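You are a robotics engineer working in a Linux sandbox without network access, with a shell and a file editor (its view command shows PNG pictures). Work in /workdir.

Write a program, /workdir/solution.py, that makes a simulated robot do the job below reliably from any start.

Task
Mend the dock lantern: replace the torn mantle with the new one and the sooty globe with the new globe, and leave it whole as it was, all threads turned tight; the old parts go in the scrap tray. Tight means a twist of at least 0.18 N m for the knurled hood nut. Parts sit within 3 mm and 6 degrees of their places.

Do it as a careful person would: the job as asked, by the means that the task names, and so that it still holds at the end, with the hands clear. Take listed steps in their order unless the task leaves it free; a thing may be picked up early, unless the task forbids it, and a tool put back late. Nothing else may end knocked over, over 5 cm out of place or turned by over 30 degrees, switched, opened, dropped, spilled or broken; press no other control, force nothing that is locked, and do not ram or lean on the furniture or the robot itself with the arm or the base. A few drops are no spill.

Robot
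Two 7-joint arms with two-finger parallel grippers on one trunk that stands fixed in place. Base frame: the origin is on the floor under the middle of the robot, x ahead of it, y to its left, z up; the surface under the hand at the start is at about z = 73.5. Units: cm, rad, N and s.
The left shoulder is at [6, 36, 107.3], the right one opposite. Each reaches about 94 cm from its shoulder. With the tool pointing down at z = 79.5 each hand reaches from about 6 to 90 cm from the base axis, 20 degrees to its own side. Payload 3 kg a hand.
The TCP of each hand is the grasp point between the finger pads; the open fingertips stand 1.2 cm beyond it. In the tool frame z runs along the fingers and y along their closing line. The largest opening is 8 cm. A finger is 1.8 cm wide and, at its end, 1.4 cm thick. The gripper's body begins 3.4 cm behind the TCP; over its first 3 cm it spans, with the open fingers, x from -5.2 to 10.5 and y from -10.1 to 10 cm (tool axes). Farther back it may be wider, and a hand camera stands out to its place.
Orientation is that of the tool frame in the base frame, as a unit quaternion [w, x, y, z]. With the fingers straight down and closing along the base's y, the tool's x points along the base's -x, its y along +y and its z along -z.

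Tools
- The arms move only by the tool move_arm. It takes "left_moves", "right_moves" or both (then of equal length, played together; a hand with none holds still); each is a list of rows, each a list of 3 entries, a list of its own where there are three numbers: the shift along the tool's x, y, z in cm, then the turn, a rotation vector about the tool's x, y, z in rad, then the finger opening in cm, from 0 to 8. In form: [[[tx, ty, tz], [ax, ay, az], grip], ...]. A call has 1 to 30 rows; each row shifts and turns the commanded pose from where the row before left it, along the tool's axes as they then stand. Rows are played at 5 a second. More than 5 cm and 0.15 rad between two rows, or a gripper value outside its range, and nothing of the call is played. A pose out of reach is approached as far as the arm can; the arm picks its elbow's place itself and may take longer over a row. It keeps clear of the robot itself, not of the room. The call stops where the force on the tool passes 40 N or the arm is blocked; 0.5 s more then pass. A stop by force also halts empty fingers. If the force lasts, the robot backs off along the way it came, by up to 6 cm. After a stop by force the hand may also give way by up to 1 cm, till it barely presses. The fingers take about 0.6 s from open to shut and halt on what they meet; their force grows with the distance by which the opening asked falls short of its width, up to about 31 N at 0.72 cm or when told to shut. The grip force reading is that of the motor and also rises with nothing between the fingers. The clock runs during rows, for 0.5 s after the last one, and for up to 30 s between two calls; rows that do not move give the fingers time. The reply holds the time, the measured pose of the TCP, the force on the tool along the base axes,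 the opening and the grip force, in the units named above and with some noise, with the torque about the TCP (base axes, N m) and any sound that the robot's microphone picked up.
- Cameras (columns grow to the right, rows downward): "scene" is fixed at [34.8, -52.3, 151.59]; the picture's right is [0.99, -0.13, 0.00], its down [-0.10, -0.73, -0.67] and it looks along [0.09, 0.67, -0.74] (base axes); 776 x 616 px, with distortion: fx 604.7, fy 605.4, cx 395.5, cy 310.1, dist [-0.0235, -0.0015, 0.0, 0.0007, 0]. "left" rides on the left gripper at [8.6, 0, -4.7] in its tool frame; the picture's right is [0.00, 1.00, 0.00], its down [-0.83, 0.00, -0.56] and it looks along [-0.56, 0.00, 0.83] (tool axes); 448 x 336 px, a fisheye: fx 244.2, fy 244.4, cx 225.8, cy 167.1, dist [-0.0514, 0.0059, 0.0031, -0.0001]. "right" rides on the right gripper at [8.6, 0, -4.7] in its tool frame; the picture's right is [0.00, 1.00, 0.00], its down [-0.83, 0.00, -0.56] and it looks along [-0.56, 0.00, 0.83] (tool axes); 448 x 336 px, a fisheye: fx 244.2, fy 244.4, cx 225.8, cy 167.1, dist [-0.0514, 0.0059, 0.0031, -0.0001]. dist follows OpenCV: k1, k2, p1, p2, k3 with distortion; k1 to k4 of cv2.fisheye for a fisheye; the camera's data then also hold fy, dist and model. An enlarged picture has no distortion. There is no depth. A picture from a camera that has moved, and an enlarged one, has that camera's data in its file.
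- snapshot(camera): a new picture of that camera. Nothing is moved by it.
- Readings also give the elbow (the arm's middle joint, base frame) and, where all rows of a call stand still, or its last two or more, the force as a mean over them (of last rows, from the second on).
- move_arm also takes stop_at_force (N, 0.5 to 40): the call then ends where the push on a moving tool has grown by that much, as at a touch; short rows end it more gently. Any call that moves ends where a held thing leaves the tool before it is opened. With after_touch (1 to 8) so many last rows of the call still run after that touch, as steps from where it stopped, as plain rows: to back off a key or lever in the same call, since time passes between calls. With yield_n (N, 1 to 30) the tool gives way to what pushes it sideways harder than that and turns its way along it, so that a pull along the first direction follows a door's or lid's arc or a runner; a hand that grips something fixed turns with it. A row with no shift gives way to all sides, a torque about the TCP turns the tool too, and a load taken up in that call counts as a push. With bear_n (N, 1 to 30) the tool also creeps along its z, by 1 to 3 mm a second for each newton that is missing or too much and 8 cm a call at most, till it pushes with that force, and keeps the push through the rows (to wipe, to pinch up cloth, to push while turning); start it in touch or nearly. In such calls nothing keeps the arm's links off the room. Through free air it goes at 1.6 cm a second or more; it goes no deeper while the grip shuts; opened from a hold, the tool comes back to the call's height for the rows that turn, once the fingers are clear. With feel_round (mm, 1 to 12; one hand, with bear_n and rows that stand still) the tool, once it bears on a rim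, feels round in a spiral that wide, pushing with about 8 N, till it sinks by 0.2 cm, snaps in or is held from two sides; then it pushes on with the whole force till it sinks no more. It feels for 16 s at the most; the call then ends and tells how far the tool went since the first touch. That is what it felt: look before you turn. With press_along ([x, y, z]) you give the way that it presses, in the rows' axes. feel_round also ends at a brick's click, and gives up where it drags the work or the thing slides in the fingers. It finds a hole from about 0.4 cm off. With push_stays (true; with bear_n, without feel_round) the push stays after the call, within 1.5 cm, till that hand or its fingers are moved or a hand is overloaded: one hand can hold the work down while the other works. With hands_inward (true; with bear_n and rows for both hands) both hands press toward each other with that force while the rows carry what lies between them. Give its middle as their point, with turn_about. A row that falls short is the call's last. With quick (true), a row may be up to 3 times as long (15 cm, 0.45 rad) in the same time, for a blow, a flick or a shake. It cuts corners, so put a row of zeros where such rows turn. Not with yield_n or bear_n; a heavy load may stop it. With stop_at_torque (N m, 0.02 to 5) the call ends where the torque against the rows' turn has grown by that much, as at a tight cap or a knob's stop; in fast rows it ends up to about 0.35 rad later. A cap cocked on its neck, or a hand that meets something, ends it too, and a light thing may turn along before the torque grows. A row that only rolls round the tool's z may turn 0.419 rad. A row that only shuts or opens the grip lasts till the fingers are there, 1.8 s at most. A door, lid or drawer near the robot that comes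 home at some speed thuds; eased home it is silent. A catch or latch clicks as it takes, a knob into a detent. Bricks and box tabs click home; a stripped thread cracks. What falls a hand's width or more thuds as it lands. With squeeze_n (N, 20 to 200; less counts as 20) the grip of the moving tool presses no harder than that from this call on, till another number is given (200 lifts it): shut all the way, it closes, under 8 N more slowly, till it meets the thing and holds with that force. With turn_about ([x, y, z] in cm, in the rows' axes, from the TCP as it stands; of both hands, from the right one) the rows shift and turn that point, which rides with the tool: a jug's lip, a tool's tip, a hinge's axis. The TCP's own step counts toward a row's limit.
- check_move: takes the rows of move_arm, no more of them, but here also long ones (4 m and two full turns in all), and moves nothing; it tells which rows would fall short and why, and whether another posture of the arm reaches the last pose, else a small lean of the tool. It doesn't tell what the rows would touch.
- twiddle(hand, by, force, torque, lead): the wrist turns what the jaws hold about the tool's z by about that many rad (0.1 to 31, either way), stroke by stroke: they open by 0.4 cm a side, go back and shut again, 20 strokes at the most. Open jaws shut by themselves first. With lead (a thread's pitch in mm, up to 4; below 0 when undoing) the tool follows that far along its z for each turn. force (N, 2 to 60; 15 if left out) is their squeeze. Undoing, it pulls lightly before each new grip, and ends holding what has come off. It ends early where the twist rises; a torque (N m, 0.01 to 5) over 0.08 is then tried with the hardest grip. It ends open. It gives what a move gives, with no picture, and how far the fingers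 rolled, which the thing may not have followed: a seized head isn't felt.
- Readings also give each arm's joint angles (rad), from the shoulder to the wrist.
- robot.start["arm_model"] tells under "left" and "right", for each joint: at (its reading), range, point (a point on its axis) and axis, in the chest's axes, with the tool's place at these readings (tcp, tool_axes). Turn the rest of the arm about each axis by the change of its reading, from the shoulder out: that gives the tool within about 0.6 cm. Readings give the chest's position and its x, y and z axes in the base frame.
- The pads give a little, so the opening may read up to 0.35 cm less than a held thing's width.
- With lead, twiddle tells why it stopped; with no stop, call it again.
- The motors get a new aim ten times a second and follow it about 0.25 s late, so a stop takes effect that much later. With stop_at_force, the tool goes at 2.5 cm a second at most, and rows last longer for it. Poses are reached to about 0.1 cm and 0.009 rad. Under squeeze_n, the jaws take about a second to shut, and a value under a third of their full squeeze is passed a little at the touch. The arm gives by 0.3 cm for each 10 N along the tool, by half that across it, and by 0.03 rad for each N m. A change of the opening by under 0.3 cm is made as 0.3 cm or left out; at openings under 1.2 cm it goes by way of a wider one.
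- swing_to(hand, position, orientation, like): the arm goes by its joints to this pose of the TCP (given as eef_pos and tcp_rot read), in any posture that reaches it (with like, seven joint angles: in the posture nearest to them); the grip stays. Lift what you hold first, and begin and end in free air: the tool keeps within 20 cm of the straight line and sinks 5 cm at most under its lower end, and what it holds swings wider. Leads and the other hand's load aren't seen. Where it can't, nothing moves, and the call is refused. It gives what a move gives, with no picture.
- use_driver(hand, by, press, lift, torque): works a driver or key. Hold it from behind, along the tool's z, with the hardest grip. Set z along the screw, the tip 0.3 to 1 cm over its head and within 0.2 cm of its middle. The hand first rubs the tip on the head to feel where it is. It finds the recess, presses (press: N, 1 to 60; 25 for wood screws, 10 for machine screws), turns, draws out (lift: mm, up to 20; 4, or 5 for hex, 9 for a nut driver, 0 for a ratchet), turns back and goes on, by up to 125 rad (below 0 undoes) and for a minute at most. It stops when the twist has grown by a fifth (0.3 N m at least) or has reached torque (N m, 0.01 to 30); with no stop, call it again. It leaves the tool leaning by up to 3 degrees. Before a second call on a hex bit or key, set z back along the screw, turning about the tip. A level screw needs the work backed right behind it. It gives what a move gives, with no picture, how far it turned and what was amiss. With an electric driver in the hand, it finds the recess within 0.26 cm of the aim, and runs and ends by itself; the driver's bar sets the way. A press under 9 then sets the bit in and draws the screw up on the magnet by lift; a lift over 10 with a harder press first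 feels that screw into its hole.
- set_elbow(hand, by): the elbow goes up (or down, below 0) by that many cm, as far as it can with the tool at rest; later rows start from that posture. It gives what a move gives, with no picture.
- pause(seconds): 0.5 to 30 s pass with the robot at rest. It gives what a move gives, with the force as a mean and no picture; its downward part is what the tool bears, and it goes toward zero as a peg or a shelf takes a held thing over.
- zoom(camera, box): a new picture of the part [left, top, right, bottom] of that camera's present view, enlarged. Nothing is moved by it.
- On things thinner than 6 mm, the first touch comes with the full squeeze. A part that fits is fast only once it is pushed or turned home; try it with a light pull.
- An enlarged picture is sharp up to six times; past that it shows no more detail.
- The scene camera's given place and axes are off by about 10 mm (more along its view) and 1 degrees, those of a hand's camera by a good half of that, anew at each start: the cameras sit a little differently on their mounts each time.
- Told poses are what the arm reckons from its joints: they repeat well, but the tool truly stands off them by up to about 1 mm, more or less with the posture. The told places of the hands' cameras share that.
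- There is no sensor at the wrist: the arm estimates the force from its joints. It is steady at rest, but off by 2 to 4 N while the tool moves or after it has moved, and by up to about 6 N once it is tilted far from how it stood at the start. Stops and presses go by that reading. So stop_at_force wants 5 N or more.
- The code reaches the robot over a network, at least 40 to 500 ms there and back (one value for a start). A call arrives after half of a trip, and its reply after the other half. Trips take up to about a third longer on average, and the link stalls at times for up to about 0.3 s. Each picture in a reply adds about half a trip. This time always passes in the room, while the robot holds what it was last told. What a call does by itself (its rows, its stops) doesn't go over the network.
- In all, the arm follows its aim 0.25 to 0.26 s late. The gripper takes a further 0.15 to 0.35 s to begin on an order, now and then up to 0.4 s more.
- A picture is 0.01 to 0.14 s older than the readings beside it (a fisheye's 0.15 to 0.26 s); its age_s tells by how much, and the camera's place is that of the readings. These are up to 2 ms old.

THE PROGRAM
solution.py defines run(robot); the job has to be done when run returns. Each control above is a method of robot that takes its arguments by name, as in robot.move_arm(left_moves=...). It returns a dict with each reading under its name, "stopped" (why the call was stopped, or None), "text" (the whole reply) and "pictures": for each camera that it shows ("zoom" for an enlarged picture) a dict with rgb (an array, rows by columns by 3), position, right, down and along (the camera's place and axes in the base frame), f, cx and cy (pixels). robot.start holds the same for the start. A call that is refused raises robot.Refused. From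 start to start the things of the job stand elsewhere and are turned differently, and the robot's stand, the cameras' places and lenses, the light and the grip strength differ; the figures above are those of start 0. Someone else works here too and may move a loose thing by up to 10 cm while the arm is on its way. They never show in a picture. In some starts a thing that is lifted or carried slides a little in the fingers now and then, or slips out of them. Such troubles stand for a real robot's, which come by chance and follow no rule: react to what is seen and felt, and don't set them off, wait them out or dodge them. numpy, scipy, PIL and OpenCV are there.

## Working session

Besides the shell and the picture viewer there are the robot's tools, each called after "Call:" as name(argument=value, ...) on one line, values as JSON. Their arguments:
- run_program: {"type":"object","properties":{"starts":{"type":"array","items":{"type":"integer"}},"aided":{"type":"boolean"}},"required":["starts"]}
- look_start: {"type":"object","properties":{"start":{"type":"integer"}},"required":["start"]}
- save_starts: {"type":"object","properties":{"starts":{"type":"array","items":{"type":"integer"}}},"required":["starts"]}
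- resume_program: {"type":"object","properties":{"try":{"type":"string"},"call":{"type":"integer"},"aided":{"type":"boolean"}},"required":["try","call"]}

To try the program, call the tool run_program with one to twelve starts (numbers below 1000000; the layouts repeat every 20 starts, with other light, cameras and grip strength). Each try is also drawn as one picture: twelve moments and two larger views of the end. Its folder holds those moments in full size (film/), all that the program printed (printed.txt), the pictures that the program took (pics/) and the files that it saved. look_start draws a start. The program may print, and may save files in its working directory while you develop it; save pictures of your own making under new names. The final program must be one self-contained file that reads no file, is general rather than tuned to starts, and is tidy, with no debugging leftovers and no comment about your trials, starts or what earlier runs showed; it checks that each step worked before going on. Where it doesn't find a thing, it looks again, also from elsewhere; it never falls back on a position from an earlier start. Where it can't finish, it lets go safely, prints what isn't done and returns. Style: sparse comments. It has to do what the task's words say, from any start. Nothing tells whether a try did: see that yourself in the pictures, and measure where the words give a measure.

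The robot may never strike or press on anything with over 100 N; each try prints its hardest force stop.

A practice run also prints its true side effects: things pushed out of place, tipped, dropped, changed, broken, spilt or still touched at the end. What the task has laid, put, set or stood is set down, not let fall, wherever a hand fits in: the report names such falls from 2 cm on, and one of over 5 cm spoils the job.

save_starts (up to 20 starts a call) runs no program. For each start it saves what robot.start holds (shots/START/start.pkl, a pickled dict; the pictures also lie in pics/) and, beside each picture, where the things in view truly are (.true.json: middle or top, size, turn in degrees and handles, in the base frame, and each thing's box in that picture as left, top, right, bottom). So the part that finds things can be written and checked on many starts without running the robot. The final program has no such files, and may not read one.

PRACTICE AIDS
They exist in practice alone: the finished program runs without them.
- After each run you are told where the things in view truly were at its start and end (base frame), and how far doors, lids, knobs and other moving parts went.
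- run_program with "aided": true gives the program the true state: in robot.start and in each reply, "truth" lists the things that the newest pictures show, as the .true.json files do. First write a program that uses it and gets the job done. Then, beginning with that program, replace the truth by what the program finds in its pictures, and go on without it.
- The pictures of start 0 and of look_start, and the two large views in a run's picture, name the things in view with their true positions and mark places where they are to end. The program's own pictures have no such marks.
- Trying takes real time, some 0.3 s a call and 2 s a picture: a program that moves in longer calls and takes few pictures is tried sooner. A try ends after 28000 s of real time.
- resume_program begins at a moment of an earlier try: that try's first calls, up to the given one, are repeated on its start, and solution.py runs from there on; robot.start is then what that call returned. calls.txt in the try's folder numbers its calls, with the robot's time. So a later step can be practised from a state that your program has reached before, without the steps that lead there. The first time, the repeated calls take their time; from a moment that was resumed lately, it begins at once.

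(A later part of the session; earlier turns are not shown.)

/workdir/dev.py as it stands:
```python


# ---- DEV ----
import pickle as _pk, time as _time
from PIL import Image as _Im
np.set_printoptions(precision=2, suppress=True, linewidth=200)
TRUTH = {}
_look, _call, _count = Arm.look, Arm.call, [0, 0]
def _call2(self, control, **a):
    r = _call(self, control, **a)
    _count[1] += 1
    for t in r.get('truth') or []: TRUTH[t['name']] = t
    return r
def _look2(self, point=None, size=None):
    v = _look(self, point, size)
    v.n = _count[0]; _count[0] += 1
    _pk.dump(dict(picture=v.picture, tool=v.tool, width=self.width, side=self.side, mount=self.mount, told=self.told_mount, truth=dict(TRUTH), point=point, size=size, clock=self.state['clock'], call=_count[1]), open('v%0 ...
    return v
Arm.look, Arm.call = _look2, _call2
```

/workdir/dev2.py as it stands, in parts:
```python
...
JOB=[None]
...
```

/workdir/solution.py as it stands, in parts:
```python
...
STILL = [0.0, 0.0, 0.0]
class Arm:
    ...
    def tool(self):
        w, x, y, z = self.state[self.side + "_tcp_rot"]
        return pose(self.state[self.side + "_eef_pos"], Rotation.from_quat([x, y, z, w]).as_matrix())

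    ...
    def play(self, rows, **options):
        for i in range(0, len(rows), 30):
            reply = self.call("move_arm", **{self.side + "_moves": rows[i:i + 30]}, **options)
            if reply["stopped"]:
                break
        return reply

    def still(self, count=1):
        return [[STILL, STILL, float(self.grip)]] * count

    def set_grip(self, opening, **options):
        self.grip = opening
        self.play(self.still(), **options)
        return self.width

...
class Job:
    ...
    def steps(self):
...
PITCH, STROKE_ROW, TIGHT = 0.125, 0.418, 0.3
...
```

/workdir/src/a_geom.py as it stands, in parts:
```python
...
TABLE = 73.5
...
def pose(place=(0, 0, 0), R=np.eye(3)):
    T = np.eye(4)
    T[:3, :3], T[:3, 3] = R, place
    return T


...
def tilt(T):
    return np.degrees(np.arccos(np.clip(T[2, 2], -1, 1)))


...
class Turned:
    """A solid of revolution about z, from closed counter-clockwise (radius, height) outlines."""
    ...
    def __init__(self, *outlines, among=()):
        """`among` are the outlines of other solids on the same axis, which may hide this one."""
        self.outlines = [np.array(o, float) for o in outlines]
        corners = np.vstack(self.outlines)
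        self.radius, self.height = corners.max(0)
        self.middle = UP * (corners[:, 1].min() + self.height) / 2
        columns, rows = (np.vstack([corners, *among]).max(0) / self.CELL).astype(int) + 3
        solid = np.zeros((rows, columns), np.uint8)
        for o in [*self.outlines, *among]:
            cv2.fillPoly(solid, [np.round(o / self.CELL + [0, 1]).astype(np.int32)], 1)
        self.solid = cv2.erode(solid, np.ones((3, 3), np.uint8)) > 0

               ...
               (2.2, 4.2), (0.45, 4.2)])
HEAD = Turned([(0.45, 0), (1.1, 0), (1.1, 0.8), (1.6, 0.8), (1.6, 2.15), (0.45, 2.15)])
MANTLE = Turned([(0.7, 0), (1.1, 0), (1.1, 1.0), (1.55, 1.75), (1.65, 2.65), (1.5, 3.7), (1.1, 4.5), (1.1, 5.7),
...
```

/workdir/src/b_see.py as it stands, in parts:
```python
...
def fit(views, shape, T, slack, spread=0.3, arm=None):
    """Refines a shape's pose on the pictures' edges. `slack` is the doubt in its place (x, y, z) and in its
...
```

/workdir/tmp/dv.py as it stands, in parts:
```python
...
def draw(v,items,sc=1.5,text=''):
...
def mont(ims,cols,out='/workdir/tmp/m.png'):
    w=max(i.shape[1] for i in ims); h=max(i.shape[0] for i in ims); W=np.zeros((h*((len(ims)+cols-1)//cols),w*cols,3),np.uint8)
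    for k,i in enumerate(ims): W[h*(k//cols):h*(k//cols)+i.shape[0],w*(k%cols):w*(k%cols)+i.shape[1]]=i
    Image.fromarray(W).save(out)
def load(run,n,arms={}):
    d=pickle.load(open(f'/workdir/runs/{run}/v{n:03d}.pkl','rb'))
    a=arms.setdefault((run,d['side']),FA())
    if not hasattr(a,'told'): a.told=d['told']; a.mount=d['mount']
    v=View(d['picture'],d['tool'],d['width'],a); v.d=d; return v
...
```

```bash
cd /workdir && cat runs/015_start7/printed.txt | cut -c1-200 | sed -n '1,400p' | grep -n "" | sed -n '60,175p'
```

```text
60: 439.1 #210 v43  let go new mantle [31.21 -4.32 86.09] tilt 0.2 ERR [ 0.01 -0.02  0.09] (true tilt 0) hd 71 lean 52
61: 443.3 #213 v44  seated new mantle [31.23 -4.35 86.06] tilt 0.0 ERR [ 0.03 -0.05  0.06] (true tilt 0) q0.82
62: 443.3 #213 v44 MOVE new globe fit_on
63: 451.6 #216 v45   inspect new globe [40.05 32.72 78.08] tilt 11.4 ERR [-0.05  0.02 -0.12] (true tilt 11) q0.89
64: 469.3 #228 v45  closed new globe 0.46 hd 179 lean 45 [ 0.19  0.35 -0.14  2.36  0.36  1.22 -0.14]
65: 472.5 #230 v46   hold new globe w 0.46 d [-0.13 -0.03  0.04] [-0.24  0.04  0.  ] q0.85  11.7 ERR [-0.02 -0.   -0.03] (true tilt 12)
66: 477.1 #232 v47   lantern moved [-0.09 -0.01 -0.  ] q0.60
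67: 477.1 #233 v48   hold new globe w 0.46 d [-0.01  0.02 -0.03] [-0.1  -0.01 -0.  ] q0.74  0.4 ERR [-0.05  0.08 -0.12] (true tilt 1)
68: 494.8 #241 v48     touch [30.71 -8.3  90.62] [-0.7, 0.5, 2.4] stopped in row 8 (left hand): the force on the tool changed by as much
69: 495.9 #242 v48  let go new globe [31.09 -4.38 87.15] tilt 0.0 ERR [-0.01  0.02 -0.05] (true tilt 0) hd 170 lean 45
70: 499.9 #245 v49  seated new globe [31.14 -4.36 87.21] tilt 0.0 ERR [0.04 0.04 0.01] (true tilt 0) q0.80
71: 504.9 #246 v49 MOVE burner head fit_on
72: 509.4 #248 v50   inspect burner head [46.3  -0.18 74.97] tilt 19.0 ERR [0.2  0.02 0.37] (true tilt 0) q0.97
73: 522.1 #256 v50  closed burner head 3.08 hd -149 lean 29 [ 0.8   0.73 -0.11  1.81  0.2   1.11  0.04]
74: 525.3 #258 v51   hold burner head w 3.08 d [0.26 0.02 0.37] [-0.06 -6.6  -0.  ] q0.79  25.5 ERR [0.3  0.1  0.83] (true tilt 0)
75: 528.7 #260 v52   lantern moved [ 0.04 -0.09 -0.  ] q0.63
76: 528.7 #261 v53   hold burner head w 3.08 d [-0.03 -0.03  0.26] [-1.32 -3.05 -0.  ] q0.93  3.5 ERR [ 0.67 -0.07  0.86] (true tilt 25)
77: 538.5 #267 v53     touch [31.05 -4.49 98.06] [-1.4, -0.5, 3.7] stopped in row 6 (right hand): the force on the tool changed by as muc
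78: 539.7 #268 v53     touch [31.05 -4.48 98.06] [-1.4, -0.2, 3.6] stopped in row 2 (right hand): the force on the tool changed by as muc
79: 557.1 #269 v53     move_arm feel [30.88 -4.56 98.06]  None
80: 558.3 #270 v53     touch [30.83 -4.54 98.04] [-3.1, -2.2, 2.5] stopped in row 2 (right hand): the force on the tool changed by as muc
81: 569.5 #271 v53     move_arm feel [29.86 -4.45 93.22]  None
82: 572.1 #272 v53     touch [29.89 -4.46 91.31] [-3.0, -1.1, 3.4] stopped in row 9 (right hand): the force on the tool changed by as muc
83:Trying again: the burner head did not go down the rod.
84: 581.5 #276 v54   lantern moved [-0.04 -0.01 -0.01] q0.52
85: 581.5 #277 v55   hold burner head w 2.9 d [-0.27  0.   -1.02] [ 0.72 -7.62  0.  ] q0.80  7.6 ERR [ 0.67 -0.09 -0.37] (true tilt 27)
86: 597.4 #288 v55     touch [31.4  -4.52 98.06] [-4.7, 1.2, 2.9] stopped in row 5 (right hand): the force on the tool changed by as muc
87: 614.8 #289 v55     move_arm feel [31.47 -4.75 98.08]  None
88: 616.0 #290 v55     touch [31.43 -4.81 98.07] [-2.4, 0.4, 4.4] stopped in row 2 (right hand): the force on the tool changed by as muc
89: 633.0 #291 v55     move_arm feel [31.25 -5.37 97.96]  None
90: 634.3 #292 v55     touch [31.27 -5.28 98.05] [-1.3, -3.2, 6.2] stopped in row 2 (right hand): the force on the tool changed by as muc
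91:Trying again: the burner head did not go down the rod.
92: 641.1 #296 v56   lantern moved [ 0.17 -0.06 -0.  ] q0.53
93: 641.1 #297 v57   hold burner head w 2.9 d [-0.   -0.01 -0.28] [ 0.73 -0.59  0.  ] q0.70  0.8 ERR [ 0.65 -0.06 -0.69] (true tilt 34)
94: 647.5 #300 v57     touch [31.72 -4.47 98.45] [-0.7, 0.0, 2.5] stopped in row 5 (right hand): the force on the tool changed by as muc
95: 664.9 #301 v57     move_arm feel [31.34 -4.36 98.06]  None
96: 666.1 #302 v57     touch [31.32 -4.31 98.06] [-2.4, -1.6, 2.0] stopped in row 2 (right hand): the force on the tool changed by as muc
97: 683.6 #303 v57     move_arm feel [31.25 -4.04 98.05]  None
98: 684.8 #304 v57     touch [31.25 -4.06 98.05] [-1.6, -0.2, 3.6] stopped in row 2 (right hand): the force on the tool changed by as muc
99:Trying again: the burner head did not go down the rod.
100: 691.6 #308 v58   lantern moved [ 0.06 -0.02 -0.  ] q0.52
101: 691.6 #309 v59   hold burner head w 2.9 d [-0.19  0.01 -0.26] [0.2  9.79 0.  ] q0.70  9.9 ERR [ 0.4  -0.07 -0.97] (true tilt 34)
102: 705.3 #318 v59     touch [31.57 -4.58 98.54] [-1.3, 0.8, 4.1] stopped in row 5 (right hand): the force on the tool changed by as muc
103: 722.7 #319 v59     move_arm feel [31.69 -4.8  98.52]  None
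104: 724.0 #320 v59     touch [31.69 -4.8  98.52] [-2.4, 0.5, 3.1] stopped in row 2 (right hand): the force on the tool changed by as muc
105: 741.4 #321 v59     move_arm feel [31.51 -4.59 98.53]  None
106: 742.6 #322 v59     touch [31.52 -4.61 98.53] [-3.0, -1.1, 1.0] stopped in row 2 (right hand): the force on the tool changed by as muc
107:Trying again: the burner head did not go down the rod.
108: 749.3 #326 v60   lantern moved [-0.12  0.01 -0.01] q0.56
109: 749.3 #327 v61   hold burner head w 2.9 d [-0.55  0.02  0.7 ] [-0.   23.54 -0.01] q0.83  23.7 ERR [ 0.04 -0.09 -0.19] (true tilt 24)
110: 766.2 #335 v61     touch [31.42 -4.47 91.73] [-2.1, 0.7, 4.3] stopped in row 27 (right hand): the force on the tool changed by as mu
111: 767.4 #336 v61  let go burner head [31.32 -4.5  90.11] tilt 0.6 ERR [ 0.12 -0.1  -0.19] (true tilt 0) hd 180 lean 32
112: 771.0 #339 v62  seated burner head [31.24 -4.54 90.26] tilt 0.0 ERR [ 0.04 -0.14 -0.04] (true tilt 0) q0.91
113: 771.0 #339 v62 MOVE hood fit_on
114: 775.1 #341 v63   inspect hood [ 54.67 -22.73  75.56] tilt 0.0 ERR [-0.03 -0.03 -0.04] (true tilt 0) q0.86
115: 793.1 #353 v63  closed hood 4.72 hd 120 lean 0 [ 0.35  0.48 -0.07  2.34  0.09  0.32  1.24]
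116: 796.3 #355 v64   hold hood w 4.72 d [ 0.07 -0.02  0.03] [-0.01  0.11 -0.  ] q0.83  0.1 ERR [-0.04 -0.02  0.03] (true tilt 0)
117: 800.1 #357 v65   lantern moved [-0.04 -0.01 -0.01] q0.68
118: 800.1 #358 v66   hold hood w 4.72 d [-0. -0. -0.] [-0.05 -0.07 -0.  ] q0.79  0.2 ERR [-0.06 -0.07  0.04] (true tilt 0)
119: 814.0 #365 v66     touch [31.19 -4.48 93.86] [-0.3, 0.3, 1.6] stopped in row 9 (right hand): the force on the tool changed by as muc
120: 815.4 #366 v66  let go hood [31.19 -4.5  92.54] tilt 0.1 ERR [-0.01 -0.1   0.04] (true tilt 0) hd 130 lean 0
121: 818.7 #369 v67  seated hood [31.2  -4.55 92.48] tilt 0.0 ERR [ 0.   -0.15 -0.02] (true tilt 0) q0.79
122: 818.7 #369 v67 MOVE hood nut screw_on
123: 823.7 #372 v68   inspect hood nut [ 50.39 -10.7   74.52] tilt 0.0 ERR [ 0.09 -0.1  -0.08] (true tilt 0) q0.86
124:Trying again: the fingers missed the hood nut.
125: 858.3 #388 v69   inspect hood nut None q0.18
126: 858.3 #388 v69  find hood nut [ 50.39 -10.7   74.52]
127: 867.6 #392 v71   inspect hood nut [49.   -4.62 74.4 ] tilt 0.0 ERR [ 0.   -0.02 -0.2 ] (true tilt 0) q0.88
128: 879.4 #396 v72   inspect hood nut [48.97 -4.62 74.56] tilt 0.0 ERR [-0.03 -0.02 -0.04] (true tilt 0) q0.80
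129: 892.4 #404 v72  closed hood nut 2.71 hd 50 lean 0 [ 0.06  0.67  0.5   2.19 -0.74  0.45 -2.86]
130: 895.6 #406 v73   hold hood nut w 2.71 d [ 0.02 -0.01  0.01] [-0.05 -1.47 -0.  ] q0.73  1.5 ERR [ 0.03 -0.01 -0.07] (true tilt 0)
131: 901.2 #409 v74   lantern moved [0.04 0.08 0.03] q0.77
132: 901.2 #410 v75   hold hood nut w 2.71 d [-0.04  0.    0.03] [-0.11 -0.49 -0.  ] q0.73  0.7 ERR [ 0.01 -0.05  0.02] (true tilt 1)
133: 917.1 #421 v75     touch [31.19 -4.55 97.16] [-1.7, 1.8, -1.1] stopped in row 4 (right hand): the force on the tool changed by as muc
134: 934.9 #422 v75     move_arm feel [31.01 -4.43 96.83]  None
135: 936.1 #423 v75     touch [31.02 -4.41 96.81] [2.3, 0.6, 1.1] stopped in row 2 (right hand): the force on the tool changed by as muc
136:1037.4 #446 v75     twiddle  [31.12 -4.29 95.92] 8.762 the twist at the wrist rose to the torque asked for
137:1068.3 #447 v75     twiddle  [31.03 -4.43 95.91] 3.089 the twist at the wrist rose to the torque asked for
138:1135.8 #448 v75     twiddle  [30.85 -4.35 95.89] 7.365 the twist at the wrist rose to the torque asked for
139:1200.3 #449 v75     twiddle  [30.88 -4.53 95.98] 14.992 None
140:1273.6 #450 v75     twiddle  [30.68 -4.42 95.97] 13.456 None
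141:1274.6 #451 v75  let go hood nut [30.65 -4.42 95.65] tilt 3.2 ERR [ 0.05 -0.02 -0.05] (true tilt 0) hd 167 lean 1
142:Trying again: the nut does not get tight.
143:1283.8 #455 v76   inspect hood nut [30.66 -4.44 95.68] tilt 0.0 ERR [ 0.06 -0.04 -0.02] (true tilt 0) q0.87
144:1301.4 #467 v76  closed hood nut 2.73 hd 97 lean 0 [-0.08 -0.48  1.02  2.65  0.56  0.84  1.95]
145:1302.8 #468 v76     touch [30.55 -4.55 96.08] [-6.1, -0.8, 0.1] stopped in row 3 (right hand): the force on the tool changed by as muc
146:Trying again: the hood nut did not come up freely.
147:Trying again: the lantern is not seen where it was.
148:Trying again: the lantern is not seen where it was.
149:Trying again: the lantern is not seen where it was.
150:Trying again: the lantern is not seen where it was.
151:Stopped, as the hood nut could not be moved. Not done: screwing the nut tight; clearing the hands away.
```

```bash
cd /workdir && cat > mkresume.py <<'EOF'
"""usage: mkresume.py RUN STATECALL [expfile]: builds solution.py that resumes with the saved state"""
import sys,pickle,base64,glob,os,numpy as np
run,call=sys.argv[1],int(sys.argv[2])
d=f'runs/{run}'
if os.path.exists(d+'/start.pkl'): st=pickle.load(open(d+'/start.pkl','rb'))
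else: st=pickle.load(open(f"shots/{int(run.split('start')[1])}/start.pkl",'rb'))
st={k:v for k,v in st.items() if k not in('truth','text')}
st['pictures']={k:{a:(None if a=='rgb' else b) for a,b in p.items()} for k,p in st['pictures'].items()}
state=pickle.load(open(d+'/state%03d.pkl'%call,'rb'))
blob=base64.b64encode(pickle.dumps((st,state))).decode()
src=''.join(open(f).read() for f in sorted(glob.glob('src/*.py'))+['dev.py','dev2.py'])
src+='''
import base64 as _b64
_ST,_STATE=_pk.loads(_b64.b64decode(%r))
class _Proxy:
    def __init__(s,r): s._r=r; s.start=_ST
    def __getattr__(s,n): return getattr(s._r,n)
def restore(robot):
    for p in _ST['pictures'].values(): p['rgb']=np.zeros((336,448,3),np.uint8)
    job=Job(_Proxy(robot)); JOB[0]=job
    job.right.state.update(robot.start)
    for t in job.things:
        t.pose,seen=_STATE['poses'][t.name]
        if seen is not None: t.last_seen=seen
    job.stack[:]=[p for n in _STATE['stack'] for p in job.parts if p.name==n]
    for a in (job.left,job.right): a.mount,a.told_mount=_STATE['arms'][a.side]
    _count[1]=%d
    return job
def run(robot):
    job=restore(robot)
    job.work(job.steps()[_STATE['step']:])
'''%(blob,call)
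if len(sys.argv)>3: src+=open(sys.argv[3]).read()
open('solution.py','w').write(src)
compile(src,'s','exec'); print('ok')
EOF
cat > exp.py <<'EOF'

def rep(job,tag):
    a=job.right
    a.call('snapshot',camera='right')
    n,l=TRUTH['knurled hood nut'],TRUTH['dock lantern']
    print('%6.1f'%a.state['clock'],tag,'tcp',a.tool[:3,3],'F',a.state['right_contact_force'],'T',a.state['right_torque'],'w',a.width,'| nut',n['centre'],n['yaw'],'lan',l['centre'],l['yaw'],l['tilt'],'rel',(n['yaw']-l['yaw'])%360,flush=True)
def run(robot):
    job=restore(robot); a=job.right
    a.grip=3.7
    rep(job,'start'); print(TRUTH['knurled hood nut'])
    z0=a.tool[2,3]
    a.play([[STILL,[0,0,-STROKE_ROW],a.grip]]*3)
    for i in range(7):
        a.set_grip(0,squeeze_n=200)
        r=a.play([[STILL,[0,0,0.0],0]]*3,bear_n=12); print(r['text'][-300:] if i==0 else '')
        rep(job,'pressed')
        r=a.play([[STILL,[0,0,STROKE_ROW],0]]*10,bear_n=12,stop_at_torque=0.3)
        print(r['stopped']); rep(job,'stroke %d'%i)
        if r['stopped']:
            for k in range(4):
                r=a.play([[STILL,[0,0,0.05],0]]*3,bear_n=12)
                rep(job,'more')
            r=a.call('pause',seconds=1); rep(job,'pause')
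            a.set_grip(3.7); rep(job,'open')
            break
        a.grip=3.7
        a.play(a.still()+[[STILL,[0,0,-STROKE_ROW],a.grip]]*10)
        rep(job,'back')
    for t in (0.2,0.25):
        r=a.call('twiddle',hand='right',by=2,force=15,torque=t); print(r['text'][:100],r['fingers rolled'],r['stopped']); rep(job,'twiddle %.2f'%t)
EOF
python mkresume.py 015_start4 314 exp.py; python - <<'EOF'
import pickle
T=pickle.load(open('/workdir/tmp/truth.pkl','rb'))
for s in range(20): print(s,T[s].get('knurled hood nut',{}).get('yaw'),T[s]['dock lantern']['yaw'],T[s].get('lantern hood',{}).get('yaw'))
EOF
```

```text
ok
0 -100.0 -100.0 -100.0
1 -79.0 -79.0 -79.0
2 -86.0 -86.0 -86.0
3 -90.0 -90.0 -90.0
4 -83.0 -83.0 -83.0
5 -100.0 -100.0 -100.0
6 -87.0 -87.0 -87.0
7 -100.0 -100.0 -100.0
8 -97.0 -97.0 -97.0
9 -92.0 -92.0 -92.0
10 -113.0 -113.0 -113.0
11 -72.0 -72.0 -72.0
12 -104.0 -104.0 -104.0
13 -92.0 -92.0 -92.0
14 -71.0 -71.0 -71.0
15 -104.0 -104.0 -104.0
16 -87.0 -87.0 -87.0
17 -81.0 -81.0 -81.0
18 -87.0 -87.0 -87.0
19 -100.0 -100.0 -100.0
```

Call:
resume_program(try="015_start4", call=367, aided=true)

```text
start 4: the program ran to its end; ended at 780 s after 30 calls; force stops 0; side effects: none; picture: runs/016_start4/film.png
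truly, at the start (base frame, cm): dock lantern middle [49.6, 4.2, 84.7], turned -83.0 degrees; new mantle middle [62.7, 26.4, 77.2], turned 35.0 degrees; new globe middle [52.6, 34.3, 78.4], turned 53.0 degrees; lantern hood middle [49.6, 4.2, 92.5], turned -83.0 degrees; knurled hood nut middle [49.6, 4.2, 95.7], turned -83.0 degrees; sooty globe middle [49.6, 4.2, 87.2], turned -83.0 degrees; dock scrap top [60.3, -22.0, 73.9], turned -63.0 degrees; lantern spares board middle [58.0, 34.7, 74.9], turned -98.0 degrees; scrap tray middle [60.3, -22.0, 75.0], turned -63.0 degrees; lantern leaflet middle [88.4, 3.9, 86.8], turned -82.0 degrees
truly, at the end (base frame, cm): dock lantern middle [49.8, 4.2, 84.7], turned -84.0 degrees; new mantle middle [49.8, 4.1, 86.0], turned -17.0 degrees; new globe middle [49.8, 4.1, 87.2], turned -8.0 degrees; lantern hood middle [49.8, 4.1, 92.5], turned -108.0 degrees; knurled hood nut middle [49.8, 4.1, 95.7], turned -3.0 degrees; torn mantle middle [58.1, -18.2, 76.7], turned 54.0 degrees; sooty globe middle [61.9, -25.8, 77.9], turned -101.0 degrees; dock scrap top [60.3, -22.0, 73.9], turned -63.0 degrees; scrap tray middle [60.3, -22.0, 75.0], turned -63.0 degrees; lantern spares board middle [58.0, 34.7, 74.9], turned -98.0 degrees; lantern leaflet middle [88.4, 3.9, 86.8], turned -82.0 degrees
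9.48  4.17 95.83] F [-3.4, 0.1, 11.8] T [0.04, 0.06, 0.08] w 3.7 | nut [49.7, 4.1, 95.8] -106.0 lan [49.7, 4.1, 84.7] -84.0 0 rel 338.0

 710.4 pressed tcp [49.57  4.08 95.84] F [-2.9, -1.7, 10.4] T [0.02, -0.15, 0.02] w 2.67 | nut [49.7, 4.1, 95.8] -106.0 lan [49.7, 4.1, 84.7] -84.0 0 rel 338.0
 715.0 #327 v-1     move_arm  [49.63  4.11 95.86]  stopped in row 10 (right hand): the torque grew by the amount asked; the commanded pose is now the measured one
stopped in row 10 (right hand): the torque grew by the amount asked; the commanded pose is now the measured one
 715.0 stroke 1 tcp [49.63  4.11 95.86] F [-0.6, -0.3, 1.9] T [-0.08, 0.02, 0.14] w 2.67 | nut [49.7, 4.1, 95.7] 20.0 lan [49.7, 4.1, 84.7] -83.0 0 rel 103.0
 716.5 more tcp [49.63  4.11 95.85] F [-2.9, -2.7, 13.0] T [-0.4, 0.09, 0.25] w 2.67 | nut [49.7, 4.1, 95.7] 13.0 lan [49.7, 4.1, 84.7] -83.0 0 rel 96.0
 718.0 more tcp [49.64  4.1  95.85] F [-2.4, -1.5, 12.3] T [-0.53, 0.03, 0.51] w 2.67 | nut [49.7, 4.1, 95.7] 5.0 lan [49.7, 4.1, 84.7] -83.0 0 rel 88.0
 719.6 more tcp [49.68  4.04 95.85] F [-1.6, -2.7, 10.7] T [-0.28, 0.17, 0.0] w 2.7 | nut [49.7, 4.1, 95.7] -1.0 lan [49.7, 4.1, 84.7] -84.0 0 rel 83.0
 721.1 more tcp [49.73  3.99 95.84] F [0.0, -6.3, 11.6] T [-0.08, 0.27, 0.41] w 2.73 | nut [49.7, 4.1, 95.7] -3.0 lan [49.7, 4.2, 84.7] -84.0 0 rel 81.0
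 723.0 pause tcp [49.72  3.99 95.84] F [-0.4, -6.0, 11.8] T [-0.13, 0.28, 0.31] w 2.73 | nut [49.7, 4.1, 95.7] -3.0 lan [49.6, 4.2, 84.7] -84.0 0 rel 81.0
 724.9 open tcp [49.72  3.99 95.85] F [0.7, -0.1, 1.7] T [0.0, -0.01, 0.14] w 3.73 | nut [49.7, 4.1, 95.7] -3.0 lan [49.6, 4.2, 84.7] -84.0 0 rel 81.0
 746.6 #341 v-1     twiddle  [49.53  4.13 95.89] 0.367 the twist at the wrist rose to the torque asked for
clock: 746.6
left_eef_pos: [41.97, 46.0, 115.42]
left_tcp_rot: [0.001, 0.002, 1.0, -0.002]
left_cont 0.367 the twist at the wrist rose to the torque asked for
 746.6 twiddle 0.20 tcp [49.53  4.13 95.89] F [-0.5, 0.6, 0.3] T [0.02, -0.12, -0.15] w 4.3 | nut [49.7, 4.1, 95.7] -3.0 lan [49.7, 4.2, 84.7] -85.0 0 rel 82.0
 779.2 #343 v-1     twiddle  [49.59  4.16 95.85] 1.571 the twist at the wrist rose to the torque asked for
clock: 779.2
left_eef_pos: [41.97, 46.0, 115.42]
left_tcp_rot: [0.001, 0.002, 1.0, -0.002]
left_cont 1.571 the twist at the wrist rose to the torque asked for
 779.2 twiddle 0.25 tcp [49.59  4.16 95.85] F [-0.9, 0.3, 0.6] T [-0.18, -0.09, 0.08] w 4.22 | nut [49.8, 4.1, 95.7] -3.0 lan [49.8, 4.2, 84.7] -84.0 0 rel 81.0
```

```bash
cd /workdir && cat runs/016_start4/printed.txt | cut -c1-260; cat runs/016_start4/calls.txt | tail -32
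```

```text
 695.8 start tcp [49.55  4.04 96.07] F [0.2, 0.1, 1.3] T [0.09, 0.1, 0.08] w 3.67 | nut [49.7, 4.1, 95.9] 134.0 lan [49.7, 4.1, 84.7] -84.0 0 rel 218.0
{'name': 'knurled hood nut', 'centre': [49.7, 4.1, 95.9], 'size': [2.8, 2.8, 2.2], 'yaw': 134.0, 'tilt': 0, 'foot_top_z': [94.8, 97.0]}
_force: 31.4
right_joint angles: [0.283, 0.272, 0.482, 2.056, -0.19, 0.817, -2.763]
right_elbow: [19.89, -28.01, 135.81]
right joints allow a turn about the tool's z of: [5.061, -1.396]
chest position: [-0.03, 0.0, 107.31]
chest axes: [[1.0, 0.0, 0.0003], [0.0, 1.0, 0.0001], [-0.0003, -0.0001, 1.0]]
 699.9 pressed tcp [49.53  4.07 96.12] F [-4.4, -1.1, 13.1] T [-0.15, 0.07, 0.04] w 2.67 | nut [49.7, 4.1, 95.9] 133.0 lan [49.7, 4.1, 84.7] -84.0 0 rel 217.0
None
 703.7 stroke 0 tcp [49.62  4.06 95.91] F [-0.5, -3.6, 11.4] T [-0.03, -0.05, -0.08] w 2.67 | nut [49.7, 4.1, 95.8] -106.0 lan [49.7, 4.1, 84.7] -84.0 0 rel 338.0
 707.6 back tcp [49.48  4.17 95.83] F [-3.4, 0.1, 11.8] T [0.04, 0.06, 0.08] w 3.7 | nut [49.7, 4.1, 95.8] -106.0 lan [49.7, 4.1, 84.7] -84.0 0 rel 338.0

 710.4 pressed tcp [49.57  4.08 95.84] F [-2.9, -1.7, 10.4] T [0.02, -0.15, 0.02] w 2.67 | nut [49.7, 4.1, 95.8] -106.0 lan [49.7, 4.1, 84.7] -84.0 0 rel 338.0
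 715.0 #327 v-1     move_arm  [49.63  4.11 95.86]  stopped in row 10 (right hand): the torque grew by the amount asked; the commanded pose is now the measured one
stopped in row 10 (right hand): the torque grew by the amount asked; the commanded pose is now the measured one
 715.0 stroke 1 tcp [49.63  4.11 95.86] F [-0.6, -0.3, 1.9] T [-0.08, 0.02, 0.14] w 2.67 | nut [49.7, 4.1, 95.7] 20.0 lan [49.7, 4.1, 84.7] -83.0 0 rel 103.0
 716.5 more tcp [49.63  4.11 95.85] F [-2.9, -2.7, 13.0] T [-0.4, 0.09, 0.25] w 2.67 | nut [49.7, 4.1, 95.7] 13.0 lan [49.7, 4.1, 84.7] -83.0 0 rel 96.0
 718.0 more tcp [49.64  4.1  95.85] F [-2.4, -1.5, 12.3] T [-0.53, 0.03, 0.51] w 2.67 | nut [49.7, 4.1, 95.7] 5.0 lan [49.7, 4.1, 84.7] -83.0 0 rel 88.0
 719.6 more tcp [49.68  4.04 95.85] F [-1.6, -2.7, 10.7] T [-0.28, 0.17, 0.0] w 2.7 | nut [49.7, 4.1, 95.7] -1.0 lan [49.7, 4.1, 84.7] -84.0 0 rel 83.0
 721.1 more tcp [49.73  3.99 95.84] F [0.0, -6.3, 11.6] T [-0.08, 0.27, 0.41] w 2.73 | nut [49.7, 4.1, 95.7] -3.0 lan [49.7, 4.2, 84.7] -84.0 0 rel 81.0
 723.0 pause tcp [49.72  3.99 95.84] F [-0.4, -6.0, 11.8] T [-0.13, 0.28, 0.31] w 2.73 | nut [49.7, 4.1, 95.7] -3.0 lan [49.6, 4.2, 84.7] -84.0 0 rel 81.0
 724.9 open tcp [49.72  3.99 95.85] F [0.7, -0.1, 1.7] T [0.0, -0.01, 0.14] w 3.73 | nut [49.7, 4.1, 95.7] -3.0 lan [49.6, 4.2, 84.7] -84.0 0 rel 81.0
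 746.6 #341 v-1     twiddle  [49.53  4.13 95.89] 0.367 the twist at the wrist rose to the torque asked for
clock: 746.6
left_eef_pos: [41.97, 46.0, 115.42]
left_tcp_rot: [0.001, 0.002, 1.0, -0.002]
left_cont 0.367 the twist at the wrist rose to the torque asked for
 746.6 twiddle 0.20 tcp [49.53  4.13 95.89] F [-0.5, 0.6, 0.3] T [0.02, -0.12, -0.15] w 4.3 | nut [49.7, 4.1, 95.7] -3.0 lan [49.7, 4.2, 84.7] -85.0 0 rel 82.0
 779.2 #343 v-1     twiddle  [49.59  4.16 95.85] 1.571 the twist at the wrist rose to the torque asked for
clock: 779.2
left_eef_pos: [41.97, 46.0, 115.42]
left_tcp_rot: [0.001, 0.002, 1.0, -0.002]
left_cont 1.571 the twist at the wrist rose to the torque asked for
 779.2 twiddle 0.25 tcp [49.59  4.16 95.85] F [-0.9, 0.3, 0.6] T [-0.18, -0.09, 0.08] w 4.22 | nut [49.8, 4.1, 95.7] -3.0 lan [49.8, 4.2, 84.7] -84.0 0 rel 81.0
366 694.5 s move_arm
367 695.8 s move_arm
368 696.0 s snapshot
369 697.4 s move_arm
370 698.6 s move_arm
371 699.9 s move_arm
372 700.1 s snapshot
373 703.7 s move_arm
374 703.9 s snapshot
375 707.6 s move_arm
376 707.8 s snapshot
377 709.2 s move_arm
378 710.4 s move_arm
379 710.6 s snapshot
380 715.0 s move_arm
381 715.2 s snapshot
382 716.5 s move_arm
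383 716.7 s snapshot
384 718.0 s move_arm
385 718.2 s snapshot
386 719.6 s move_arm
387 719.7 s snapshot
388 721.1 s move_arm
389 721.2 s snapshot
390 723.0 s pause
391 723.1 s snapshot
392 724.9 s move_arm
393 725.1 s snapshot
394 746.6 s twiddle
395 746.7 s snapshot
396 779.2 s twiddle
397 779.4 s snapshot
```

```bash
cd /workdir && cat > tmp/h1.py <<'EOF'
exec(open('/workdir/tmp/dv.py').read())
ims=[]
for run,n in [('015_start4',29),('015_start4',50),('015_start4',27),('015_start4',54),('015_start7',50),('015_start7',51)]:
    v=load(run,n); v.arm.mount=v.d['mount']
    t=v.d['truth']['burner head']; print(t,v.picture['rgb'].shape)
    c=np.array(t['centre']); T=pose(c-[0,0,1.075])
    im=v.picture['rgb']; s=600/max(im.shape[:2])
    ims.append(draw(v,[(HEAD,T)] if n!=50 else [],sc=s,text=f'{run} {n}'))
mont(ims,3)
EOF
python tmp/h1.py
```

```text
{'name': 'burner head', 'centre': [64.5, 9.6, 74.6], 'size': [3.2, 3.2, 2.2], 'yaw': 38.0, 'tilt': 0, 'foot_top_z': [73.5, 75.6]} (448, 448, 3)
{'name': 'burner head', 'centre': [64.5, 9.6, 74.6], 'size': [3.2, 3.2, 2.2], 'yaw': 38.0, 'tilt': 0, 'foot_top_z': [73.5, 75.6]} (448, 448, 3)
{'name': 'burner head', 'centre': [49.6, 4.1, 98.5], 'size': [3.2, 3.2, 2.2], 'yaw': -83.0, 'tilt': 0, 'foot_top_z': [97.4, 99.6]} (448, 448, 3)
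{'name': 'burner head', 'centre': [49.6, 4.1, 90.3], 'size': [3.2, 3.2, 2.2], 'yaw': 87.0, 'tilt': 0, 'foot_top_z': [89.2, 91.3]} (448, 448, 3)
{'name': 'burner head', 'centre': [46.1, -0.2, 74.6], 'size': [3.2, 3.2, 2.2], 'yaw': -159.0, 'tilt': 0, 'foot_top_z': [73.5, 75.6]} (448, 448, 3)
{'name': 'burner head', 'centre': [46.1, -0.2, 79.6], 'size': [3.2, 3.2, 2.2], 'yaw': -159.0, 'tilt': 0, 'foot_top_z': [78.5, 80.7]} (448, 448, 3)
```

View /workdir/tmp/m.png

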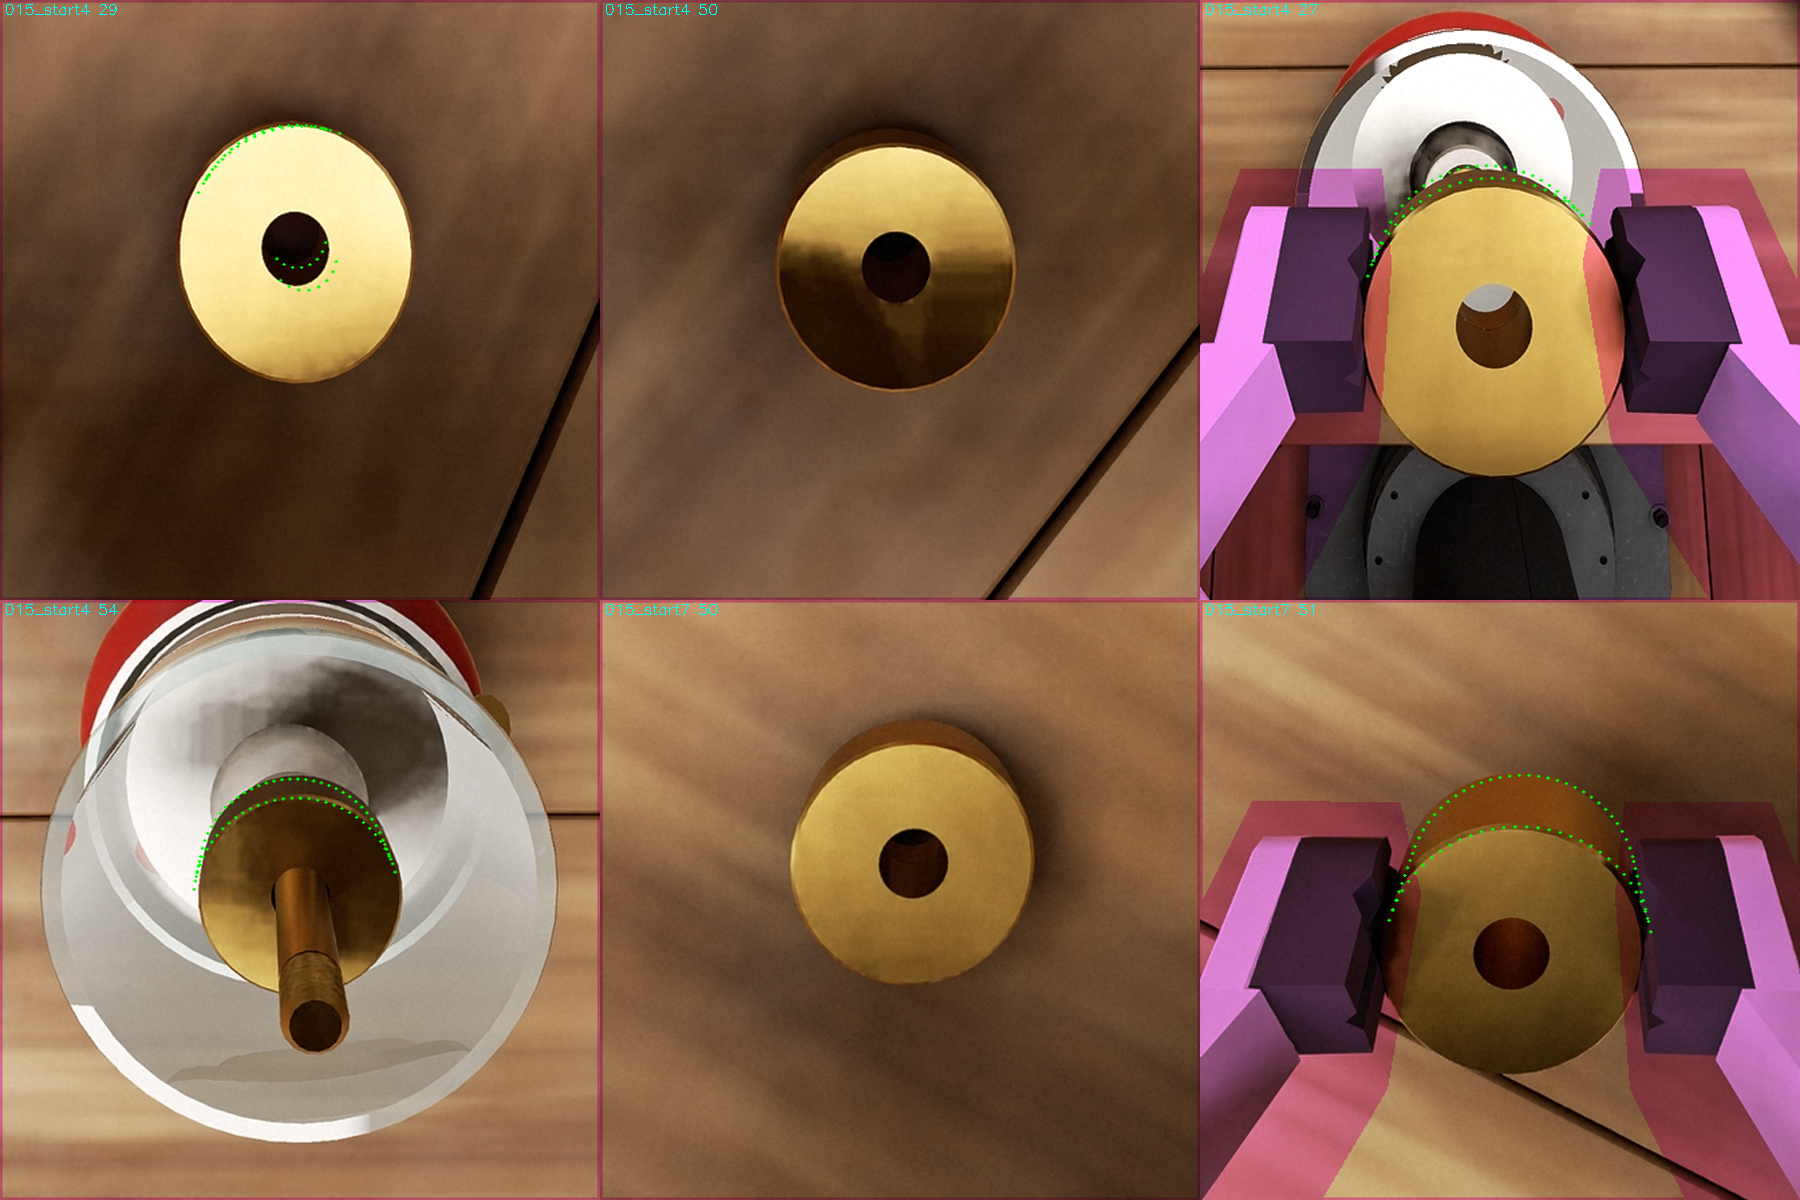

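```bash
cd /workdir && python - <<'EOF'
import re
s=open('src/a_geom.py').read()
s=s.replace("/ self.CELL).astype(int) + 3","/ self.CELL).astype(int) + 6")
s=s.replace("HEAD = Turned([(0.45, 0), (1.1, 0), (1.1, 0.8), (1.6, 0.8), (1.6, 2.15), (0.45, 2.15)])","HEAD = Turned([(0.45, 0), (1.1, 0), (1.1, 0.8), (1.6, 0.8), (1.6, 2.1), (1.55, 2.15), (0.45, 2.15)])")
open('src/a_geom.py','w').write(s)
EOF
cat > tmp/h2.py <<'EOF'
exec(open('/workdir/tmp/dv.py').read())
V={'A':Turned([(0.45, 0), (1.1, 0), (1.1, 0.8), (1.6, 0.8), (1.6, 2.15), (0.45, 2.15)]),'B':HEAD,
'C':Turned([(0.45, 0), (1.1, 0), (1.1, 0.8), (1.6, 0.8), (1.56, 2.15), (0.45, 2.15)]),
'D':Turned([(0.45, 0), (1.1, 0), (1.1, 0.8), (1.6, 0.8), (1.6, 2.08), (1.56, 2.12), (0.45, 2.12)])}
ims=[]
for run,n in [('015_start4',29),('015_start4',50),('015_start4',27),('015_start4',28),('015_start4',51),('015_start4',53),('015_start7',50),('015_start7',51),('015_start7',29),('015_start7',27),('015_start0',27)]:
    v=load(run,n); v.arm.mount=v.d['mount']
    t=v.d['truth']['burner head']
    c=np.array(t['centre']); T0=pose(c-[0,0,1.075])
    if c[2]<75: T0[2,3]=TABLE
    print(run,n,'true tilt',t['tilt'])
    for k,sh in V.items():
        T,q=fit([v],sh,T0,[1,1,.5,.1,.1,0],.25); T2,q2=fit([v],sh,T0,[1,1,.5,0,0,0],.25); T3,q3=fit([v],sh,T0,[1,1,0,0,0,0],.25)
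        print('  ',k,'free',T[:3,3]-T0[:3,3],'%.1f q%.2f'%(tilt(T),q),'upright',T2[:3,3]-T0[:3,3],'q%.2f'%q2,'floor',T3[:3,3]-T0[:3,3],'q%.2f'%q3)
        if k=='B' and len(ims)<6: ims.append(draw(v,[(sh,T2)],sc=1.3,text=f'{run} {n}'))
mont(ims,3)
EOF
python tmp/h2.py
```

```text
015_start4 29 true tilt 0
   A free [ 0.15 -0.14 -0.45] 6.9 q0.93 upright [-0.07 -0.05 -0.45] q0.95 floor [-0.1  -0.01 -0.  ] q0.94
   B free [ 0.11 -0.13 -0.19] 6.4 q0.96 upright [-0.09 -0.03 -0.19] q0.96 floor [-0.11 -0.01 -0.  ] q0.96
   C free [ 0.11 -0.14 -0.06] 7.0 q0.97 upright [-0.1  -0.02 -0.08] q0.95 floor [-0.11 -0.02 -0.  ] q0.95
   D free [ 0.1  -0.13 -0.22] 6.2 q0.96 upright [-0.09 -0.04 -0.22] q0.96 floor [-0.11 -0.01 -0.  ] q0.96
015_start4 50 true tilt 0
   A free [ 0.23 -0.25 -0.69] 7.1 q0.86 upright [-0.03 -0.02 -0.36] q0.85 floor [-0.1   0.01 -0.  ] q0.85
   B free [ 0.36 -0.28 -0.26] 13.4 q0.88 upright [-0.09  0.02 -0.06] q0.88 floor [-0.1   0.02  0.  ] q0.89
   C free [ 0.34 -0.29 -0.13] 13.5 q0.88 upright [-0.09  0.02 -0.05] q0.85 floor [-0.1   0.03 -0.  ] q0.85
   D free [ 0.2  -0.21 -0.31] 8.1 q0.89 upright [-0.07  0.01 -0.11] q0.89 floor [-0.09  0.01  0.  ] q0.89
015_start4 27 true tilt 0
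   A free [-0.06 -0.01 -0.2 ] 1.5 q0.87 upright [-0.09 -0.   -0.19] q0.89 floor [-0.04  0.01 -0.  ] q0.85
   B free [-0.06 -0.   -0.07] 0.3 q0.90 upright [-0.07  0.   -0.07] q0.90 floor [-0.05  0.01 -0.  ] q0.89
   C free [-0.06  0.   -0.06] 0.2 q0.89 upright [-0.07  0.01 -0.06] q0.89 floor [-0.05  0.01 -0.  ] q0.88
   D free [-0.06 -0.   -0.07] 0.6 q0.90 upright [-0.08  0.   -0.08] q0.91 floor [-0.05  0.01 -0.  ] q0.90
015_start4 28 true tilt 2
   A free [ 0.2  -0.34 -0.38] 8.5 q0.90 upright [-0.05 -0.05 -0.2 ] q0.82 floor [-0.08 -0.02 -0.  ] q0.83
   B free [ 0.15 -0.31 -0.24] 8.6 q0.91 upright [-0.1   0.    0.02] q0.85 floor [-0.09 -0.    0.  ] q0.85
   C free [ 0.14 -0.29 -0.15] 8.7 q0.90 upright [-0.09 -0.01 -0.01] q0.81 floor [-0.09 -0.01 -0.  ] q0.80
   D free [ 0.16 -0.31 -0.27] 8.4 q0.92 upright [-0.08 -0.02 -0.02] q0.88 floor [-0.09 -0.01  0.  ] q0.86
015_start4 51 true tilt 0
   A free [-0.07  0.02 -0.1 ] 2.3 q0.82 upright [-0.04 -0.03 -0.11] q0.83 floor [-0.09  0.   -0.  ] q0.81
   B free [-0.08 -0.   -0.01] 0.4 q0.85 upright [-0.07 -0.02 -0.02] q0.85 floor [-0.08 -0.01 -0.  ] q0.85
   C free [-0.08 -0.   -0.01] 0.7 q0.82 upright [-0.06 -0.02 -0.03] q0.83 floor [-0.07 -0.01 -0.  ] q0.83
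   D free [-0.09  0.01  0.02] 0.9 q0.85 upright [-0.06 -0.02 -0.01] q0.85 floor [-0.06 -0.02 -0.  ] q0.85
015_start4 53 true tilt 2
   A free [ 0.07  0.03 -0.08] 1.9 q0.85 upright [ 0.06  0.07 -0.09] q0.84 floor [ 0.    0.07 -0.  ] q0.84
   B free [0.04 0.03 0.01] 2.0 q0.84 upright [-0.    0.07  0.04] q0.83 floor [0.02 0.08 0.  ] q0.83
   C free [0.06 0.05 0.02] 2.2 q0.84 upright [0.01 0.07 0.01] q0.82 floor [0.02 0.07 0.  ] q0.82
   D free [0.02 0.02 0.04] 2.0 q0.84 upright [0.   0.07 0.05] q0.84 floor [0.03 0.07 0.  ] q0.83
015_start7 50 true tilt 0
   A free [ 0.02 -0.11 -0.19] 1.8 q0.89 upright [ 0.06 -0.07 -0.19] q0.88 floor [ 0.  -0.1 -0. ] q0.88
   B free [ 0.02 -0.11 -0.01] 0.5 q0.91 upright [ 0.01 -0.1  -0.01] q0.90 floor [ 0.01 -0.1  -0.  ] q0.90
   C free [ 0.   -0.11  0.04] 0.1 q0.88 upright [-0.   -0.11  0.04] q0.88 floor [ 0.01 -0.1   0.  ] q0.88
   D free [ 0.01 -0.11 -0.01] 0.9 q0.91 upright [ 0.02 -0.09 -0.02] q0.91 floor [ 0.02 -0.09 -0.  ] q0.90
015_start7 51 true tilt 0
   A free [-0.01 -0.12 -0.03] 2.1 q0.86 upright [ 0.04 -0.08 -0.05] q0.85 floor [ 0.01 -0.1  -0.  ] q0.85
   B free [ 0.01 -0.11  0.03] 0.3 q0.85 upright [ 0.02 -0.09  0.02] q0.85 floor [ 0.03 -0.09  0.  ] q0.85
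   C free [ 0.01 -0.11  0.02] 0.6 q0.86 upright [ 0.03 -0.09 -0.  ] q0.86 floor [ 0.03 -0.09 -0.  ] q0.86
   D free [-0.01 -0.12  0.07] 0.7 q0.85 upright [ 0.02 -0.09  0.03] q0.85 floor [ 0.04 -0.08  0.  ] q0.85
015_start7 29 true tilt 0
   A free [ 0.27  0.22 -0.56] 6.9 q0.91 upright [ 0.09 -0.02 -0.37] q0.88 floor [ 0.03 -0.09 -0.  ] q0.87
   B free [ 0.24  0.18 -0.33] 7.2 q0.92 upright [ 0.04 -0.07 -0.09] q0.91 floor [ 0.03 -0.09 -0.  ] q0.90
   C free [ 0.25  0.21 -0.21] 8.7 q0.90 upright [ 0.04 -0.08 -0.04] q0.88 floor [ 0.03 -0.09 -0.  ] q0.88
   D free [ 0.2   0.17 -0.32] 6.2 q0.93 upright [ 0.06 -0.06 -0.13] q0.91 floor [ 0.03 -0.08 -0.  ] q0.91
015_start7 27 true tilt 0
   A free [ 0.09  0.08 -0.16] 0.4 q0.85 upright [ 0.08  0.07 -0.13] q0.85 floor [ 0.08  0.03 -0.  ] q0.79
   B free [ 0.07  0.06 -0.06] 0.2 q0.86 upright [ 0.08  0.06 -0.06] q0.86 floor [ 0.09  0.04 -0.  ] q0.84
   C free [ 0.09  0.07 -0.05] 0.5 q0.85 upright [ 0.08  0.06 -0.05] q0.85 floor [ 0.08  0.04 -0.  ] q0.84
   D free [ 0.08  0.06 -0.05] 0.2 q0.86 upright [ 0.08  0.06 -0.05] q0.86 floor [ 0.09  0.05 -0.  ] q0.85
015_start0 27 true tilt 0
   A free [-0.08 -0.04 -0.3 ] 1.1 q0.93 upright [-0.05 -0.05 -0.3 ] q0.92 floor [ 0.03 -0.05 -0.  ] q0.90
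   B free [ 0.   -0.04 -0.01] 0.6 q0.93 upright [ 0.02 -0.04 -0.  ] q0.92 floor [ 0.02 -0.04 -0.  ] q0.92
   C free [ 0.01 -0.04  0.03] 0.3 q0.92 upright [ 0.02 -0.04  0.03] q0.91 floor [ 0.02 -0.04  0.  ] q0.91
   D free [-0.   -0.04 -0.03] 0.5 q0.93 upright [ 0.01 -0.04 -0.01] q0.93 floor [ 0.02 -0.04 -0.  ] q0.93
```

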